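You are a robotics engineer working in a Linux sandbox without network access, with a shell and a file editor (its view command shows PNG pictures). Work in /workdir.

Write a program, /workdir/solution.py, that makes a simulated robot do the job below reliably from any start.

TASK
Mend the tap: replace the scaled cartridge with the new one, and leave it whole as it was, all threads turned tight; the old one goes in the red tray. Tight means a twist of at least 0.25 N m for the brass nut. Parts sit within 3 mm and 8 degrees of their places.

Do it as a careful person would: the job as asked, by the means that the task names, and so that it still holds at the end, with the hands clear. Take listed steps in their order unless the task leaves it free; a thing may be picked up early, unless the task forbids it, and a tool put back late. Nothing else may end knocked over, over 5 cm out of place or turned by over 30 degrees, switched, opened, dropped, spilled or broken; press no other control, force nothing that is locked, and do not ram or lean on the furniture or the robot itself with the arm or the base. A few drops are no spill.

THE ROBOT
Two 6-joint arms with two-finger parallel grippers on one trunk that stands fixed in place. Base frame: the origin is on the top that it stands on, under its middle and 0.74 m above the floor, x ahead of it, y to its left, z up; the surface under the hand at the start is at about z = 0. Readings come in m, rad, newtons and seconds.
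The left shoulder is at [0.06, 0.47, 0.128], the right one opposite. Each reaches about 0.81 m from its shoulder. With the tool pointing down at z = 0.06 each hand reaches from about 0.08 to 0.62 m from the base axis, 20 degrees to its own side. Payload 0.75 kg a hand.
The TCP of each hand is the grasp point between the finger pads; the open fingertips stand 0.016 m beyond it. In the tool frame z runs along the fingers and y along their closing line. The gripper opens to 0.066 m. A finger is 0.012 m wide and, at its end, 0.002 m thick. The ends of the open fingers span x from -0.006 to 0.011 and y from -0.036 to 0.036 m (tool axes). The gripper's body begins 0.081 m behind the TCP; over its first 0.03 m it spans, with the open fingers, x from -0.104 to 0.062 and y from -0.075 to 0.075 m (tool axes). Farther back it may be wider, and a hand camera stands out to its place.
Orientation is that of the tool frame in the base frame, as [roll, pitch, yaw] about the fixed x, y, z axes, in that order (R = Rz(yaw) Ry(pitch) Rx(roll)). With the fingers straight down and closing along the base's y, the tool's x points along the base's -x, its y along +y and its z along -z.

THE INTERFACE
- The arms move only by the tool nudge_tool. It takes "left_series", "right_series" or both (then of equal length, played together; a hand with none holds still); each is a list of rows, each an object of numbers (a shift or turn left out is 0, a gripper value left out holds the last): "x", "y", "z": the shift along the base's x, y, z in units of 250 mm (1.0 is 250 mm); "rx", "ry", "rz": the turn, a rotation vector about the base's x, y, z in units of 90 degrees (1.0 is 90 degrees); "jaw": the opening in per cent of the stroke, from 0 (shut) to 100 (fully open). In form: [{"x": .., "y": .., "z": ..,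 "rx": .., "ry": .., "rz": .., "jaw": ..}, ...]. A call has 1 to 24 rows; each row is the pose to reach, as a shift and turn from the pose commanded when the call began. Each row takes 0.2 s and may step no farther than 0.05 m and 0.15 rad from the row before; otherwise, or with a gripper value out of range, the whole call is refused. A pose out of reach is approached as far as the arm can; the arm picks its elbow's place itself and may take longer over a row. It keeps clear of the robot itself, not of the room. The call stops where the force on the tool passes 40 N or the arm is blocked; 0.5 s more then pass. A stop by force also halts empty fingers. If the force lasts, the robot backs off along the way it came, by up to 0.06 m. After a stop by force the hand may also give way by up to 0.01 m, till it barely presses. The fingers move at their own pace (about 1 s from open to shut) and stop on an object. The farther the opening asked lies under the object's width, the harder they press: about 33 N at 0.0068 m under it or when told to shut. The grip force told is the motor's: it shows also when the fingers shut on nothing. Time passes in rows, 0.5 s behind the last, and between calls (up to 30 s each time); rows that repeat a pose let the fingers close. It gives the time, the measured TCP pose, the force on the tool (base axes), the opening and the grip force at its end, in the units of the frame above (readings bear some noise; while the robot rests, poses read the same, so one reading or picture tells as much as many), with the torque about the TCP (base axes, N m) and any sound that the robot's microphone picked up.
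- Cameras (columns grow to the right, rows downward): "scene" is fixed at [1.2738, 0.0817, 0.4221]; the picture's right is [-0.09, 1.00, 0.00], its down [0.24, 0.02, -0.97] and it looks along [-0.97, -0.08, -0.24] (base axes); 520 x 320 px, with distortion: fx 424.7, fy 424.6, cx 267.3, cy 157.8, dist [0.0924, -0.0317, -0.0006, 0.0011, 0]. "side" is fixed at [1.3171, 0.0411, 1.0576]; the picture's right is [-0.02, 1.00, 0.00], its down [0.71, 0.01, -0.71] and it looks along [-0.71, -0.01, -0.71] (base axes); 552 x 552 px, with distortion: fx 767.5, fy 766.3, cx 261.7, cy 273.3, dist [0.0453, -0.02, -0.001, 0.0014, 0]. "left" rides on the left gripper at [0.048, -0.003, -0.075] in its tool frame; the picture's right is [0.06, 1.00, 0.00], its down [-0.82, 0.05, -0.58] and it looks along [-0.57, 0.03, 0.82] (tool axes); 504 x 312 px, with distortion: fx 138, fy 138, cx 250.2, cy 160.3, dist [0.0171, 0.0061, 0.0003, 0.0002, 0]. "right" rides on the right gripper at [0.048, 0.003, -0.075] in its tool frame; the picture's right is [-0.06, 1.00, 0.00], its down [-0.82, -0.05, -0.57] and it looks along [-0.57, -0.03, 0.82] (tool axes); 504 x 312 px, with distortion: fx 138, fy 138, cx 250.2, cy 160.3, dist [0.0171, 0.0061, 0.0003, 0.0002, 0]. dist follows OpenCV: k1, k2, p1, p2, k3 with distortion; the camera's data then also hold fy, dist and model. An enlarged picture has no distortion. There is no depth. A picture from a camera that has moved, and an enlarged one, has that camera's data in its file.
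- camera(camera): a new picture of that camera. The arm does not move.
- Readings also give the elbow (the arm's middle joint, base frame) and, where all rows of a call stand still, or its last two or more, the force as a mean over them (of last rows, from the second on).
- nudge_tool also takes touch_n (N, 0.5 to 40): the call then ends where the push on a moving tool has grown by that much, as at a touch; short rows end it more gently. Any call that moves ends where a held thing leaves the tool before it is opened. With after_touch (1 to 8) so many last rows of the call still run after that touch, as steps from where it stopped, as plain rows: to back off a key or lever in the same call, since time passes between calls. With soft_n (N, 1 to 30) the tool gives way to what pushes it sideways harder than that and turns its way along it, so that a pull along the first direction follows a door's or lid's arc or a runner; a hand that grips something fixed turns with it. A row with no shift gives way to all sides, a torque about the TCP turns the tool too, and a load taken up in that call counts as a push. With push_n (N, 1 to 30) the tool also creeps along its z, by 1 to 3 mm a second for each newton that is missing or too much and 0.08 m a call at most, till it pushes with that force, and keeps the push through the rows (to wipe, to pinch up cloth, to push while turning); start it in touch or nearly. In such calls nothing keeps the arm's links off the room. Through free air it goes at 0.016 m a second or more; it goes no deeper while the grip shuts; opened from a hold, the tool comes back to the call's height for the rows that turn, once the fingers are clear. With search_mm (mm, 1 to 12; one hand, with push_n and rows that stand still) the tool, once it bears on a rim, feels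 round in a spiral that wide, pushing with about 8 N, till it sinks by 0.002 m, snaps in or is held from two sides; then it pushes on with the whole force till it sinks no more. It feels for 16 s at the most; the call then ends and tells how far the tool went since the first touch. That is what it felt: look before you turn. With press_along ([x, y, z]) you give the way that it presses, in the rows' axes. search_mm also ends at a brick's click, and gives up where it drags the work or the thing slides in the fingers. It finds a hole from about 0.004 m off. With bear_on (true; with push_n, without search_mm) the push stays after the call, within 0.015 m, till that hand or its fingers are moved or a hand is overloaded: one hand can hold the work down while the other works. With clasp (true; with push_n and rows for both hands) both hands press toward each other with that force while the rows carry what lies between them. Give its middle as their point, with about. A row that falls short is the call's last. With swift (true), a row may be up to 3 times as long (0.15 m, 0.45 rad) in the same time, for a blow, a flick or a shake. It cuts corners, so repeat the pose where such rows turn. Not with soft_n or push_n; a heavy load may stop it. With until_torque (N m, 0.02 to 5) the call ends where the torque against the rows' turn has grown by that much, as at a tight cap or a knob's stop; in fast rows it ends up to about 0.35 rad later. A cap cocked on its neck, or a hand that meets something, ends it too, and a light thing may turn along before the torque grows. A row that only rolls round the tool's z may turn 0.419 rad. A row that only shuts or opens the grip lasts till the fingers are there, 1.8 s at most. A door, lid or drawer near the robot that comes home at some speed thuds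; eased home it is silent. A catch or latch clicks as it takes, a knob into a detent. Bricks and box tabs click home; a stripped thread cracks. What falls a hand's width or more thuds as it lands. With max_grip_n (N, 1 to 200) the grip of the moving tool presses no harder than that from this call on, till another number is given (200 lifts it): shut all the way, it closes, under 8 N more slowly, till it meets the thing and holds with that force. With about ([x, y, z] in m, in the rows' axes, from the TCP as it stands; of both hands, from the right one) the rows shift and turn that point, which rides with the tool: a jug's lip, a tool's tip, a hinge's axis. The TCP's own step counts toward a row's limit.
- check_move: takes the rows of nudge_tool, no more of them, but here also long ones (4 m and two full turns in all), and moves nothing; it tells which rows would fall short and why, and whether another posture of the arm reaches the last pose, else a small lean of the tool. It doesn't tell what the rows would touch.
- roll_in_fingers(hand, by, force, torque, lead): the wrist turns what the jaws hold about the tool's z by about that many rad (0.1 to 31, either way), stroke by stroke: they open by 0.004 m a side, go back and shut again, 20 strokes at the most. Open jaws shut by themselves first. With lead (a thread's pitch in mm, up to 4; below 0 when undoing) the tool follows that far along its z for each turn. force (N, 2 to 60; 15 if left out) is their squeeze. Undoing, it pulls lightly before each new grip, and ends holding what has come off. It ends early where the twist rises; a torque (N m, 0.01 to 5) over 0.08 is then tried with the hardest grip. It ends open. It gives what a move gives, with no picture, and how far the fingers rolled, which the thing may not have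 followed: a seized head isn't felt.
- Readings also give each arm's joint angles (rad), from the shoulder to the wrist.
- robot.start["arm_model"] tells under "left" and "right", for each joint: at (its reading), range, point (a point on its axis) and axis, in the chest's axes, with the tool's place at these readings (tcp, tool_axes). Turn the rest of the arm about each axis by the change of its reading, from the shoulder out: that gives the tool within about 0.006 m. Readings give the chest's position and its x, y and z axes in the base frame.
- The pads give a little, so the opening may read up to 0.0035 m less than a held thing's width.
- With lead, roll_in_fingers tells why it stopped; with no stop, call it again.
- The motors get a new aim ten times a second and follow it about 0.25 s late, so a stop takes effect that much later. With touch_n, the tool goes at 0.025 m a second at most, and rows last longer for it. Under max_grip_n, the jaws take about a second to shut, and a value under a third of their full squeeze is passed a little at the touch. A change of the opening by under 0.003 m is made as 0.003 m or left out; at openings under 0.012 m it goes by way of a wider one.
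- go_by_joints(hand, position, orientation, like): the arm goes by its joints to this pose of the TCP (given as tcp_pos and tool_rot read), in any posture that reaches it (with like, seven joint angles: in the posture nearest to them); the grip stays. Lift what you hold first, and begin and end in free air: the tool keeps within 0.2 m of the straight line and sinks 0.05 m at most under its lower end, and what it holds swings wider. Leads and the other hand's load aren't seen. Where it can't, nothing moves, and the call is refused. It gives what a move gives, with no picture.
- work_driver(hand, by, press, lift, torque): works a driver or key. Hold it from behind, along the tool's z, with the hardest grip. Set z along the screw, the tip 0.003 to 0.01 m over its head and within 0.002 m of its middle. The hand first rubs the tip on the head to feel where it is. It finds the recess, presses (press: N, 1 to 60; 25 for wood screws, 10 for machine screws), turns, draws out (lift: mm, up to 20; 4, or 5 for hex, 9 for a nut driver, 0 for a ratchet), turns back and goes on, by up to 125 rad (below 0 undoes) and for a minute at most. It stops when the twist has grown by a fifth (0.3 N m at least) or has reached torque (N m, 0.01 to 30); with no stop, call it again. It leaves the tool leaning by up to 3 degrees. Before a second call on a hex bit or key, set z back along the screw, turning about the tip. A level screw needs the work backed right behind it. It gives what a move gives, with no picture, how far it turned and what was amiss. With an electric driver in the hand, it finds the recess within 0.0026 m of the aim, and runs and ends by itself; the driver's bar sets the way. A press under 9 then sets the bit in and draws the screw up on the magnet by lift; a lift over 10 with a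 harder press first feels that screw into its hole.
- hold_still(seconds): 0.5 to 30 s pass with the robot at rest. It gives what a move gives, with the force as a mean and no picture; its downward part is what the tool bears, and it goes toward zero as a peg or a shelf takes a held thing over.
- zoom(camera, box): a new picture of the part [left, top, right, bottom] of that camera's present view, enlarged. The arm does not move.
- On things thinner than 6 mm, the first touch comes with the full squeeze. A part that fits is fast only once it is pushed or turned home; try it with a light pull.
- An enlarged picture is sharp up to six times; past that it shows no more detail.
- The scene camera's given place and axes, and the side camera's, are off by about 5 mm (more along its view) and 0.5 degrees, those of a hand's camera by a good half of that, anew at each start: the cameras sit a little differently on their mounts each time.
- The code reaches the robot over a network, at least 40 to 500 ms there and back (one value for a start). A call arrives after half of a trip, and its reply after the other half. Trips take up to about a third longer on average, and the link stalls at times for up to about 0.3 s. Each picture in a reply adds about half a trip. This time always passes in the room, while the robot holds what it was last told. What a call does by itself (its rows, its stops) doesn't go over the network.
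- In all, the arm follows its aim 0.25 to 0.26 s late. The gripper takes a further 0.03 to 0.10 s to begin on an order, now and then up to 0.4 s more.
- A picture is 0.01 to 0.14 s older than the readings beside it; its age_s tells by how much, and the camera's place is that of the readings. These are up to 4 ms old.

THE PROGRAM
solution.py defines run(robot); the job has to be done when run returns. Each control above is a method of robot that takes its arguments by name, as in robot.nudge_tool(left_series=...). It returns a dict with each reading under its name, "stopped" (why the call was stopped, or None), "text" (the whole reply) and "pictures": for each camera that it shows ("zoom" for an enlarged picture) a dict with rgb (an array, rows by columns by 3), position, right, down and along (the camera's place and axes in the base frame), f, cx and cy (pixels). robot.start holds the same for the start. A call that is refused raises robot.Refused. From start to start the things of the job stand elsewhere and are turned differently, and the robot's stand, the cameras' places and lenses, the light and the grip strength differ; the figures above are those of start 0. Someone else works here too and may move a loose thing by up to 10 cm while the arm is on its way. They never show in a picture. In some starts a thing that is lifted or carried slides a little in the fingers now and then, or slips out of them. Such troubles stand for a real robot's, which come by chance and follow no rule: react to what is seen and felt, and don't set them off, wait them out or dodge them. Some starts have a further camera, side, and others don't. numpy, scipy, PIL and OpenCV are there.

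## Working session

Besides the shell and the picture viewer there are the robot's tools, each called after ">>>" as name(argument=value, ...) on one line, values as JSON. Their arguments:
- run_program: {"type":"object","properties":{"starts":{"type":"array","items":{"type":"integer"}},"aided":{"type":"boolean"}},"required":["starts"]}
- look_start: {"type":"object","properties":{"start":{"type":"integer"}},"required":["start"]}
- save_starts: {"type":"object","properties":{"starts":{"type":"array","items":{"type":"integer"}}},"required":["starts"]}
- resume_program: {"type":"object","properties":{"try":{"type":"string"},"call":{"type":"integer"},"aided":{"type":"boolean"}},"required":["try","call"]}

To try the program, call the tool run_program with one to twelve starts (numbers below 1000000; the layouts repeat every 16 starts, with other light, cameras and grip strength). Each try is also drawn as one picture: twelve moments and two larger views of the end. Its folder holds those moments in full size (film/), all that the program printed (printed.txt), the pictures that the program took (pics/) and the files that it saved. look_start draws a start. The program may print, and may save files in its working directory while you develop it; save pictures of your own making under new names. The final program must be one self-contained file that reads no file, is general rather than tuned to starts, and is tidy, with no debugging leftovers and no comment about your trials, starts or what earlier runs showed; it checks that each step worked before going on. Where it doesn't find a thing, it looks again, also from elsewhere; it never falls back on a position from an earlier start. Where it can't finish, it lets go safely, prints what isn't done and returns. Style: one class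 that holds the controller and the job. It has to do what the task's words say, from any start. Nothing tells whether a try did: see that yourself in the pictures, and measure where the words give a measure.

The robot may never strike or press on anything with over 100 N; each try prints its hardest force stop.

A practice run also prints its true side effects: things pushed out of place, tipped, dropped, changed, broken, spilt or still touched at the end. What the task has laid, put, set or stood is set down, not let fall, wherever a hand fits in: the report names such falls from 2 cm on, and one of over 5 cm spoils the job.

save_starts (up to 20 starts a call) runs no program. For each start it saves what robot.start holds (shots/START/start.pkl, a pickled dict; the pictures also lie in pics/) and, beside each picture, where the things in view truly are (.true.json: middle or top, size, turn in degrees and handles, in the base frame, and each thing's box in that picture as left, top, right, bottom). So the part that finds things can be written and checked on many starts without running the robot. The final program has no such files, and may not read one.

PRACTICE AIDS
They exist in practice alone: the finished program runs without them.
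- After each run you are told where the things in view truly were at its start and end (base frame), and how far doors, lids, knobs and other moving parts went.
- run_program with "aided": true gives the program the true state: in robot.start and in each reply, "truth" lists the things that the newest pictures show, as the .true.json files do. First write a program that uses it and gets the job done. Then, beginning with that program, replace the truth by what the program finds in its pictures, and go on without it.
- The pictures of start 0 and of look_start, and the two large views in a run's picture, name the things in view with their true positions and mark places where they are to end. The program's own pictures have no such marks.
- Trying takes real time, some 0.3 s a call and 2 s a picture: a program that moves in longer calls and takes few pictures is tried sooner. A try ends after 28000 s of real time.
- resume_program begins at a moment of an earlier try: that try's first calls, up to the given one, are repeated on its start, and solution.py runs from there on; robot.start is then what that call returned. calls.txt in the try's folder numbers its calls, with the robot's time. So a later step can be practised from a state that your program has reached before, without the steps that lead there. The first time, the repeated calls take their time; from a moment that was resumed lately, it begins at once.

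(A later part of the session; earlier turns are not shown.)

```bash
cd /workdir/runs; awk '/===== put_on lever/{f=1} f' 034_start117/full.txt | cut -c1-165 | grep -v "reg  " | head -60; echo; grep -B8 -A14 "no clear way" 034_start118/full.txt | cut -c1-165 | grep -v "reg  " | head -50
```

```text
[435 822s] ===== put_on lever
[439 830s] locate lever [0.84, 0.57] [-194  -97   24] tilt 0/0 err [ 0.7  0.  -0.5] yaw 0
[442 834s] locate lever [0.82, 0.51] [-194  -97   24] tilt 0/0 err [ 0.6 -0.1 -0.4] yaw 0
[446 841s] closed on lever r [-202.   -84.6   29.1] tilt [ 0.2 -0.1] hd -59 F [-0.3, -0.8, -0.6] Mz 0.01 w 0.0454
[448 843s] hold lever [0.85, 0.86] d [ 0.9 -0.2] -0.0 tilt 0/0 err [-0.7 -0.6 -0.2] yaw -0
[449 847s] TEXT nudge_tool ['heard: thud']
[450 849s] DROP lever [-193  -97  179]
dropped lever; trying again
[450 849s] search lever [-193  -97  179]
[458 863s] suspects: truth [-183 -115   26] tilt 0 rank 1 off 5 
[467 878s] examine lever 0.83 spot [-202  -89   28] tilt 0/0 err [ 1.1 -0.8 -0.7] yaw 0
[471 893s] locate lever [0.85, 0.54] [-194  -98   24] tilt 0/0 err [ 0.9 -1.8 -0.5] yaw -1
[474 896s] locate lever [0.83, 0.54] [-194  -97   24] tilt 0/0 err [ 0.6 -1.  -0.6] yaw 1
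[478 904s] closed on lever r [-201.7  -84.7   29.7] tilt [ 0.1 -0.2] hd -58 F [0.5, -0.1, 0.1] Mz 0.0 w 0.0454
[480 906s] hold lever [0.84, 0.85] d [ 0.4 -1.3] -0.0 tilt 0/0 err [-0.2 -1.2  0.4] yaw 1
[484 915s] hold lever [0.74, 0.79] d [1.3 0.2] 5.2 tilt 6/5 err [ 1.3 -1.1 -0.4] yaw -2
[487 918s] hold lever [0.88, 0.88] d [ 0.1 -0.1] 0.0 tilt 0/0 err [ 0.1 -0.8  0.1] yaw -0
[493 929s] lowered lever high 1.8 calls 5 r [  0.4   0.2 144.5] tilt [5.5 0.1] hd 2 F [-1.5, -2.4, 2.8] Mz 0.0 w 0.0454
[493 929s] let go lever tilt 0 r [  0.4   0.2 144.5] tilt [5.5 0.1] hd 2 F [-1.5, -2.4, 2.8] Mz 0.0 w 0.0454
[499 935s] seen lever 0.73 rise 1.3 tilt 0/0 err [ 1.1 -1.9 -0.1] yaw -0
[499 935s] ===== push_lever_home
[506 949s] bore 24 r [ -5.6  -2.7 161.7] tilt [7.6 1.3] hd 18 F [0.1, 0.4, 0.9] Mz 0.0 w 0.0
[507 951s] STOP nudge_tool stopped in row 8 (right hand): the force on the tool passed its limit at 40 N (the reading
[508 953s] bore 30 r [ -6.3  -2.2 161.9] tilt [7.8 0.6] hd 18 F [-0.1, 0.4, -1.3] Mz 0.01 w 0.0
[509 955s] STOP nudge_tool stopped in row 8 (right hand): the force on the tool passed its limit at 40 N (the reading
[510 957s] bore 36 r [ -7.7  -2.8 161.4] tilt [ 7.9 -0.2] hd 19 F [0.4, 1.0, -0.9] Mz -0.01 w 0.0
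[520 973s] closed on lever r [  0.8  -0.1 143.5] tilt [0.3 0. ] hd -0 F [0.9, 2.3, 2.6] Mz 0.01 w 0.0454
[522 975s] hold lever [0.89, 0.89] d [ 0.2 -1.7] 0.0 tilt 0/0 err [ 0.8 -0.7  0.5] yaw -1
[523 980s] TEXT nudge_tool ['heard: thud']
[524 982s] DROP lever [103 -22 183]
dropped lever; trying again
[524 982s] search lever [103 -22 183]
[532 997s] suspects: truth [90 -8 90] tilt 9 rank 0 off 17 
[541 1011s] examine lever 0.83 spot [75  0 90] tilt 8/9 err [ 1.5  0.2 -0.7] yaw -0
[544 1025s] locate lever [0.8] [ 71 -10  84] tilt 9/9 err [ 1.   0.8 -1.2] yaw 1
[547 1028s] locate lever [0.8] [ 70 -10  85] tilt 10/9 err [ 0.5  0.7 -0.3] yaw 1
[550 1034s] closed on lever r [ 55.8 -11.5  87.1] tilt [0.7 1.2] hd 5 F [0.5, 1.0, 0.2] Mz -0.03 w 0.0454
[552 1036s] hold lever [0.8, 0.78] d [ 0.4 -1.4] 0.0 tilt 10/9 err [-0.5  0.5  1.5] yaw 1
[555 1041s] hold lever [0.8, 0.8] d [-0.2  0.1] -0.0 tilt 0/2 err [ 0.6 -0.7  0.8] yaw -2
[559 1046s] hold lever [0.82, 0.83] d [-0.1  0.2] 0.0 tilt 0/2 err [ 1.4 -0.   0.7] yaw -1
[564 1055s] lowered lever high 0.9 calls 5 r [  1.3   0.  142.9] tilt [-8.6  0.4] hd 2 F [0.7, 2.0, 3.8] Mz -0.01 w 0.0454
[564 1055s] let go lever tilt 1 r [  1.3   0.  142.9] tilt [-8.6  0.4] hd 2 F [0.7, 2.0, 3.8] Mz -0.01 w 0.0454
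[570 1061s] seen lever 0.72 rise 1.3 tilt 0/0 err [ 1.1 -1.  -0.2] yaw -1
[577 1076s] bore 24 r [ -4.1  -1.9 161.4] tilt [7.6 1.6] hd 18 F [-0.1, 0.8, 2.4] Mz 0.02 w 0.0
[579 1080s] STOP nudge_tool stopped in row 1 (right hand): the force on the tool passed its limit at 40 N (the reading
[579 1080s] bore 30 r [ -6.   -1.7 161.2] tilt [7.5 0.7] hd 19 F [-1.4, -0.3, 3.6] Mz 0.0 w 0.0002
[580 1082s] STOP nudge_tool stopped in row 8 (right hand): the force on the tool passed its limit at 42 N (the reading
[581 1084s] bore 36 r [ -6.9  -1.8 161.3] tilt [ 7.7 -0. ] hd 19 F [0.6, 1.4, 0.0] Mz 0.0 w 0.0
[590 1098s] closed on lever r [  0.1  -0.1 143.6] tilt [-0.   0.1] hd 0 F [0.0, 0.2, 0.0] Mz -0.04 w 0.0454
[592 1100s] hold lever [0.87, 0.87] d [ 0.6 -2. ] 0.0 tilt 0/0 err [-0.6 -0.6  0.7] yaw -1
[596 1110s] hold lever [0.89, 0.88] d [-0. -0.] 0.0 tilt 0/1 err [-0.7 -0.8  0. ] yaw 1
[597 1113s] let go lever tilt 0 r [157.4 -62.4  27.7] tilt [-0.2 -0.2] hd -4 F [1.3, -1.3, 10.1] Mz 0.07 w 0.0451
[603 1119s] locate lever [0.81, 0.53] [172 -63  24] tilt 0/0 err [-0.3 -0.2 -0.5] yaw 1
the lever didn't snap on; trying again
[606 1122s] locate lever [0.81, 0.53] [172 -63  24] tilt 0/0 err [-0.4 -0.4 -0.5] yaw 1
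[609 1125s] locate lever [0.82, 0.52] [172 -63  24] tilt 0/0 err [-0.8 -0.5 -0.5] yaw 1
[612 1131s] closed on lever r [156.5 -62.4  29.2] tilt [ 0. -0.] hd 0 F [3.4, 3.1, 0.1] Mz -0.06 w 0.0454
[614 1133s] hold lever [0.87, 0.88] d [ 0.2 -0.9] -0.0 tilt 0/0 err [-0.4 -1.4  0.9] yaw 0
[618 1143s] hold lever [0.89, 0.89] d [-0.1  0.2] -0.0 tilt 0/0 err [ 0.  -0.6  0.4] yaw -1
[623 1149s] hold lever [0.89, 0.89] d [-0.1  0.1] 0.0 tilt 0/0 err [-0.4 -0.5  0.7] yaw -1

[191 364s] hold old cartridge [0.67, 0.65] d [-0.1 -1. ] -0.1 tilt 0/0 err [0.4 0.4 0.6] yaw 0
[193 370s] DROP old cartridge [-127   21  159]
dropped old cartridge; trying again
[193 370s] search old cartridge [-127   21  159]
[201 385s] suspects: truth [-120  -19   35] tilt 65 rank 3 off 18 
[208 398s] find_again tray [-4.6  1.6]
[210 398s] examine old cartridge 0.66 spot [-102  -18   28] tilt 62/65 err [-0.4 -1.5  1.6]
[219 420s] examine old cartridge 0.52 spot [-99  18  28] tilt 113/65 err [ 7.7 15.8 -7.7]
no clear way; trying again
[219 420s] search old cartridge [-128   21  159]
[227 445s] suspects: truth [-120  -19   35] tilt 65 rank 0 off 15 
[236 458s] examine old cartridge 0.69 spot [-129    9   28] tilt 63/65 err [-0.8 -1.7  1.6]
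no clear way; trying again
[236 458s] search old cartridge [-128   21  159]
[244 483s] suspects: truth [-120  -19   35] tilt 65 rank 0 off 15 
no clear way; trying again
[244 483s] search old cartridge [-128   21  159]
[252 500s] suspects: truth [-120  -19   35] tilt 65 rank 0 off 18 
[261 514s] examine old cartridge 0.67 spot [-138  -18   32] tilt 64/65 err [-0.7 -1.5  1.6]
no clear way; trying again
[261 514s] search old cartridge [-128   21  159]
[269 539s] suspects: truth [-120  -19   35] tilt 65 rank 0 off 15 
[278 553s] examine old cartridge 0.39 spot [-91 -51  28] tilt 19/65 err [ 45.2 -27.2  10.3]
no clear way; trying again
[278 553s] search old cartridge [-128   21  159]
[286 576s] suspects: truth [-120  -19   35] tilt 65 rank 0 off 15 
no clear way; trying again
[286 576s] search old cartridge [-128   21  159]
[294 593s] suspects: truth [-120  -19   35] tilt 65 rank 0 off 15 
[300 607s] suspects: truth [-120  -19   35] tilt 65 rank 0 off 16 
[306 622s] suspects: truth [-120  -19   35] tilt 65 rank 0 off 16 
[315 636s] examine old cartridge 0.27 spot [-211  -95   28] tilt 156/65 err [  17.9 -133.3  -12.1]
[320 655s] reg BAD [-2.9  4.   1.6] [(62, 97), (30, 77), (26, 84)]
[326 667s] reg BAD [-0.5  0.7  1.1] [(35, 71), (20, 55), (27, 84)]
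[328 670s] suspects: truth [-120  -19   35] tilt 65 rank 0 off 6 
[330 675s] find_again plate [0. 0.]
[335 680s] examine old cartridge 0.73 spot [-114  -18   28] tilt 65/65 err [ 0.  -0.1 -0.2]
[342 702s] locate old cartridge [0.73] [-117  -18   33] tilt 64/65 err [-0.1 -0.1 -0.4]
[345 705s] locate old cartridge [0.74] [-118  -19   34] tilt 64/65 err [-0.3 -1.2  0.7]
[349 712s] closed on old cartridge r [-143.4  -30.6   54.8] tilt [ 7.4 23.3] hd 2 F [-0.2, 0.4, -0.3] Mz 0.05 w 0.0078
[352 713s] hold old cartridge [0.5, 0.58, 0.57, 0.58] d [17.4 12.6] 28.7 tilt 39/64 err [-5.  -3.8 -4.1]
```

```bash
cd /workdir; ls; wc -l src/*.py dev/tap.py; cat solution.py; cat build.sh
```

```text
build.sh
dev
grid.py
mont.py
pics
runs
shots
solution.py
src
src_031
src_032b
src_mid
src_v1
start0
v
vw.py
   250 src/1_head.py
   335 src/2_vision.py
   278 src/3_arm.py
   271 src/4_plan.py
   303 src/5_see.py
   367 src/6_job.py
  1804 dev/tap.py
  3608 total
import sys; sys.path.insert(0,'/workdir/dev')
from drop import *
def run(robot): Drop(robot).go()
#!/bin/bash
cd /workdir/src && cat 1_head.py 2_vision.py 3_arm.py 4_plan.py 5_see.py 6_job.py > ../dev/tap.py && python3 -c "import sys; sys.path.insert(0,'/workdir/dev'); import tap" && wc -l ../dev/tap.py
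```

```bash
cd /workdir; cat src/6_job.py
```

```text
    # ---- Handling ----

    def lookout(self, point, height, roll):
        """Goes as near as it can to look at a point from that height, the hand turned by about roll from its bearing."""
        back, turn, lean = grid(np.arange(0.02, 0.5, 0.02), roll * np.array([1, 0.75, 0.5, 0]), [0, 0.2, 0.4]).T
        heading = self.bearing(self.hand, point) + turn
        tools = down(vector(point[0] - back * np.cos(heading), point[1] - back * np.sin(heading), height), heading, lean)
        ease = self.ease(self.hand, tools)
        self.travel(tools[np.where(ease > 0, 1 + 6 * ease - back - 0.15 * np.abs(turn - roll), ease).argmax()], JAW)

    def survey(self):
        """Finds the work place, and has the hand that will work there learn where it truly is."""
        cameras = [camera for camera in self.shots if camera not in self.arms]
        pics = [self.picture(camera, self.shots[camera]) for camera in cameras]
        if not self.find_work_place(pics):
            pics = [self.look(camera) for camera in cameras]
            if not any(self.find_work_place(few) for few in [pics] + [[pic] for pic in pics]):
                raise GiveUp("the mat with the tap isn't seen")
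        self.find_leaflet(pics)
        tap = self.where("plate")[:3, 3]
        self.worker, helper = sorted(self.arms, key=lambda hand: length(self.shoulder(hand) - tap))
        self.use(helper)
        self.use(self.worker)
        self.find_leaflet(pics + self.get_bearings())
        self.lost[NEW] = put(self.where("mat"), [0.05, 0, 0])

    def get_bearings(self):
        """Looks at the work place from well above, with the wrist rolled three ways."""
        pics = []
        for height, roll in ((0.27, 0), (0.25, 1.2), (0.23, -1.2)):
            self.lookout(self.where("plate")[:3, 3], height, roll)
            pics.append(self.look(self.hand))
            self.register(pics[-1], (10, 5, 3) if roll else (25, 14, 7, 4, 3))
        return pics

    def take_over(self, hand):
        """Goes on with that hand, which first gets its bearings if it hasn't yet."""
        self.use(hand)
        if np.sqrt(self.cov[AT[hand], AT[hand]][0, 0]) > 0.01:
            self.get_bearings()

    def close_on(self, name, grasp):
        """Brings the fingers around a part, shuts them and takes it as held."""
        source, planned = self.pose_of(name), inv(grasp.tool)
        self.set_jaw(opening_for(grasp.width))
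        self.settle(source @ grasp.tool)
        self.set_jaw(0)
        if abs(self.opening() - grasp.width) > 0.0025:
            self.set_jaw(opening_for(max(self.opening(), grasp.width)))
            self.move(self.hover(self.tool(), self.top_of(name), grasp.width))
            raise Retry(f"the fingers didn't get the {name}")
        self.hold = nudged(planned, gap(planned, inv(self.tool()) @ source) * [1, 0, 1, 0, 1, 0])
        self.held, self.held_width = name, self.opening()
        self.loose.pop(name, None)

    def pull_to(self, goal):
        """Lifts what the fingers grip toward the goal; tells whether it came along freely."""
        self.move(goal, 0.008, touching=True)
        return length(gap(self.tool(), goal)[:3]) < 0.003 or self.now[self.hand + "_contact_force"][2] > -10

    def let_go(self):
        """Opens the fingers where the part stands, and draws the hand back off it."""
        self.relax()
        top, self.held = self.top_of(self.held), None
        self.set_jaw(opening_for(self.held_width))
        self.move(self.hover(self.tool(), top + 0.012, self.held_width))
        self.set_jaw(JAW)

    def pick_up(self, name, grasp):
        """Takes a loose part, after making sure of its place from close by."""
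        def ease():
            return self.ease(self.hand, (self.loose[name] @ grasp.tool)[None], opening_for(grasp.width), [name], True)[0]

        planned = min(ease(), 0)
        for height in (0.02, 0.005):
            self.travel(self.hover(self.loose[name] @ grasp.tool, self.top_of(name) + height, grasp.width), JAW)
            self.locate(name)
            if ease() < planned - 0.003:
                raise Retry(f"the {name} is to be taken another way")
        self.close_on(name, grasp)
        start = self.tool()
        if not self.pull_to(pose(p=self.way_out(name)) @ start):
            self.move(start)
            if name == "nut" and length(self.pose_of(name)[:3, 3] - self.seat(name)[:3, 3]) < 0.012:
                self.on_tap[name] = np.eye(4)
            else:
                self.loose[name] = self.pose_of(name)
            self.let_go()
            raise Retry(f"the {name} is caught")
        self.measure_hold()

    def set_down(self):
        """Sets the held part down on the best berth, and looks how it has come to rest."""
        name = self.held
        for _ in range(3):
            target, hold = self.berth(), self.hold
            self.travel(self.eased(lifted(target, 0.012) @ inv(hold)))
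            self.see()
            self.measure_hold()
            if length(gap(hold, self.hold)[3:]) < 0.12 and (name != OLD or self.room_around(name, target) > 0.002):
                break
        if self.move(self.eased(lifted(target, -0.002) @ inv(self.hold), -0.003), 0.006, touching=True):
            raise Retry(f"the {name} met something on its way down")
        self.loose[name] = target
        self.let_go()
        if target[2, 2] < 0.99:
            self.search(self.lose(name))
        else:
            self.locate(name)

    def shift(self, name):
        """Sets a loose part where it belongs for now, or else one step nearer to that."""
        hand, grasp = self.way_to_berth(name, self.arms, self.loose[name], grasps(name))
        self.take_over(hand)
        self.pick_up(name, grasp)
        self.set_down()

    def stow(self, name):
        """Sees to it that the old cartridge is in the tray, or that another part stands ready for the working hand."""
        for _ in range(6):
            if name == OLD:
                there = put(inv(self.where("tray")) @ self.loose[name], shape(name))
                if (np.abs(there[:, :2]) < np.array(BOXES["tray"][:2]) / 2).all() and there[:, 2].min() < TRAY_FLOOR + 0.005:
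                    return
            elif self.stands(name) and self.way_to_tap(name):
                return
            self.shift(name)
        raise GiveUp(f"the {name} can't be set in its place")

    def reach_onto_tap(self, name, grasp):
        """Brings the open fingers to just above a part on the tap, and notes how high it sits at first."""
        self.take_over(self.worker)
        self.travel(self.hover(self.pose_of(name) @ grasp.tool, self.top_of(name) + 0.015, JAW), JAW)
        self.see()
        if name not in self.heights:
            score, T = self.seen_on_tap(name)
            self.heights[name] = score, T[2, 3]
        self.move(self.hover(self.pose_of(name) @ grasp.tool, self.top_of(name), JAW))
        self.see()

    def draw_off(self, name):
        """Pulls the held part straight up until it is clear of the tap."""
        start = self.tool()
        rise = PARTS[name].entry + 0.005 - self.pose_of(name)[2, 3]
        for extra in (0, 0.012, 0.024, 0.036):
            free = self.pull_to(self.raised(start, start[2, 3] + rise + extra))
            risen = self.tool()[2, 3] - start[2, 3] > rise - 0.004
            if risen:
                break
        self.doubt("plate", 0.001, 0.01)
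        if not (free and risen):
            self.move(start, 0.008, touching=True)
            self.let_go()
            raise Retry(f"the {name} doesn't come off")
        del self.on_tap[name]
        self.measure_hold()

    def over_tap(self, yaw, z, dx=0.0, dy=0.0):
        """The tool pose that puts the held part at that height over the tap's axis, so turned."""
        return self.where("plate") @ flat(dx, dy, yaw, z) @ inv(self.hold)

    def line_up(self, name):
        """Brings the held part just over the tap; gives its turn there."""
        merit, entry = self.best_target(self.hand, name, Grasp(inv(self.hold), self.held_width), self.entries(name))
        yaw = yaw_of(inv(self.where("plate")) @ entry)
        if merit > -0.004:
            self.travel(entry @ inv(self.hold))
        for _ in range(2):
            self.see()
            self.measure_hold()
            tool = self.over_tap(yaw, entry[2, 3])
            if self.ease(self.hand, tool[None], self.held_width) < -0.004:
                raise Retry(f"the {name} has swung in the fingers")
            self.settle(tool)
        return yaw

    def lower(self, yaw):
        """Lowers the held part toward its seat a little at a time, circling where it rests on a rim.
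        Gives how far above its seat it stays."""
        def height():
            return self.pose_of(self.held)[2, 3]

        rest = PARTS[self.held].seat + THREAD_LENGTH * (self.held == "nut")
        ring = np.vstack([circle(0.0015, 0, 8), circle(0.003, 0, 12), [[0, 0, 0]]])[:, :2]
        for z in np.linspace(height(), rest - 0.003, int((height() - rest) / 0.007) + 3)[1:]:
            self.move(self.over_tap(yaw, z), 0.006, touching=True)
            if height() - max(z, rest) > 0.0025:
                q = self.joints(self.hand)
                self.follow([self.joints_for(self.over_tap(yaw, z, *offset), q) for offset in ring], touching=True)
                if height() - max(z, rest) > 0.0025:
                    break
        self.relax()
        return height() - rest

    # ---- The nut ----

    def nut_grasp(self, roll):
        plate, (point, width, _) = self.where("plate"), PARTS["nut"].grips[0]
        heading = self.bearing(self.worker, plate[:3, 3]) - yaw_of(plate) + roll
        return Grasp(down(point + THREAD_LENGTH / 2 * UP, heading), width)

    def grip_nut(self, roll):
        """With the fingers over or around the nut, rolls the wrist there, centres them and shuts them."""
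        self.spin(roll - self.roll())
        self.doubt("plate", 0.001, 0.01)
        self.see()
        self.settle(self.seat("nut") @ self.nut_grasp(roll).tool)
        self.set_jaw(0)
        if abs(self.opening() - self.nut_grasp(roll).width) > 0.0025:
            self.set_jaw(JAW)
            raise Retry("the fingers didn't get the nut")

    def release_nut(self):
        self.relax()
        self.set_jaw(JAW)
        if not self.tied:
            self.tie()

    def undo_nut(self):
        """Turns the nut stroke by stroke until a light pull lifts it."""
        self.reach_onto_tap("nut", self.nut_grasp(0))
        for stroke in range(9):
            self.grip_nut(-ROLL_LIMIT)
            self.spin(2 * ROLL_LIMIT)
            if (stroke + 1) * 2 * ROLL_LIMIT > THREAD_TURNS * TURN:
                before = self.tool()
                if self.pull_to(lifted(before, 0.008)):
                    self.settle(before)
                    self.release_nut()
                    self.on_tap["nut"] = flat(0, 0, 0, THREAD_LENGTH)
                    return
            self.release_nut()
        raise GiveUp("the nut doesn't come undone")

    def tighten_nut(self):
        """Turns the nut down until the twist rises, and again from a new grip to be sure. If it
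        hasn't run down its whole thread by then, it comes off to be set on anew."""
        if "nut" not in self.on_tap:
            self.put_on("nut")
        self.reach_onto_tap("nut", self.nut_grasp(0))
        stopped = tight = False
        while not tight and self.nut_turned < 3 * THREAD_TURNS * TURN:
            self.grip_nut(ROLL_LIMIT)
            start, again = self.roll(), stopped
            stopped = bool(self.spin(-2 * ROLL_LIMIT, 0.1 if again else 0.25, until_torque=TIGHT))
            stroke = start - self.roll()
            self.nut_turned += stroke
            tight = stopped and again and stroke < 0.5
            self.release_nut()
        self.move(self.hover(self.tool(), self.top_of("nut") + 0.015, JAW))
        if not tight or self.nut_turned < 0.87 * THREAD_TURNS * TURN:
            self.nut_turned = 0.0
            self.take_off("nut")
            raise Retry("the nut didn't run down its thread")

    # ---- The steps of the job ----

    def take_off(self, name):
        """Lifts a part off the tap and sets it down: the old cartridge in the tray, the others on the mat."""
        if name in self.on_tap:
            if name == "nut":
                self.undo_nut()
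            grasp = self.way_to_berth(name, [self.worker], self.entries(name)[0], grasps(name, True))[1]
            self.reach_onto_tap(name, grasp)
            self.close_on(name, grasp)
            self.draw_off(name)
            self.set_down()
        self.stow(name)

    def put_on(self, name):
        """Carries a loose part to the tap, sets it on its seat and looks whether it sits right."""
        if name not in self.on_tap:
            if not self.way_to_tap(name):
                self.stow(name)
            self.take_over(self.worker)
            self.pick_up(name, self.way_to_tap(name))
            self.sounds = ""
            for _ in range(3):
                yaw = self.line_up(name)
                if self.lower(yaw) < (0.008 if name == NEW else 0.003):
                    break
                self.move(self.over_tap(yaw, PARTS[name].entry + 0.005))
            else:
                raise Retry(f"the {name} doesn't go onto its seat")
            self.on_tap[name] = flat(0, 0, yaw)
            self.let_go()
            self.doubt("plate", 0.001, 0.01)
        self.see()
        rise = self.rise_of(name)
        if rise > PARTS[name].leeway:
            if name == NEW and rise < 0.007:
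                self.wrong_yaw = yaw_of(self.on_tap[name])
            self.loose[name] = lifted(self.pose_of(name), rise)
            del self.on_tap[name]
            raise Retry(f"the {name} sits too high")

    def push_lever_home(self):
        """Presses on the lever's hub with the shut fingers until it snaps onto the stem."""
        if "lever" not in self.on_tap:
            self.put_on("lever")
        top = put(self.seat("lever"), HUB_TOP * UP)
        tool = down(top + PAD * UP, self.bearing(self.hand, top), 0.15)
        self.travel(lifted(tool, 0.015))
        self.set_jaw(0)
        self.settle(lifted(tool, 0.005))
        self.move(tool, touching=True)
        for force in (24, 30, 36):
            if "snap" not in self.sounds:
                self.bear_down(force)
        self.move(self.raised(self.tool(), tool[2, 3] + 0.02))
        if "snap" not in self.sounds:
            self.take_off("lever")
            raise Retry("the lever didn't snap on")

    def attempt(self, step, *args):
        """Runs a step, and begins it again, from a safe state, when it goes amiss."""
        for _ in range(15):
            try:
                self.free_hand()
                for name in list(self.lost):
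                    self.search(name)
                return step(*args)
            except Retry as trouble:
                print(f"{trouble}; trying again")
        raise GiveUp("it went amiss too often")

    def free_hand(self):
        """Sets down whatever the hand still holds."""
        if self.held in self.on_tap:
            self.let_go()
        elif self.held:
            self.set_down()

    def steps(self):
        return [("find the tap", self.survey),
                ("have the new cartridge at hand", self.stow, NEW),
                ("take the lever off", self.take_off, "lever"),
                ("take the dome off", self.take_off, "dome"),
                ("take the nut off", self.take_off, "nut"),
                ("put the old cartridge in the tray", self.take_off, OLD),
                ("fit the new cartridge", self.put_on, NEW),
                ("put the nut on", self.put_on, "nut"),
                ("tighten the nut", self.tighten_nut),
                ("put the dome on", self.put_on, "dome"),
                ("put the lever on", self.put_on, "lever"),
                ("press the lever home", self.push_lever_home),
                ("take the hands away", self.stand_aside)]

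    def mend(self):
        steps = self.steps()
        try:
            while steps:
                self.attempt(*steps[0][1:])
                steps.pop(0)
            print("The tap is mended.")
        except GiveUp as reason:
            print(f"Stopped: {reason}. Not done: {', '.join(step[0] for step in steps)}.")
            with suppress(Retry, GiveUp):
                self.free_hand()
            with suppress(Retry):
                if self.hand:
                    self.stand_aside()


def run(robot):
    TapMender(robot).mend()
```

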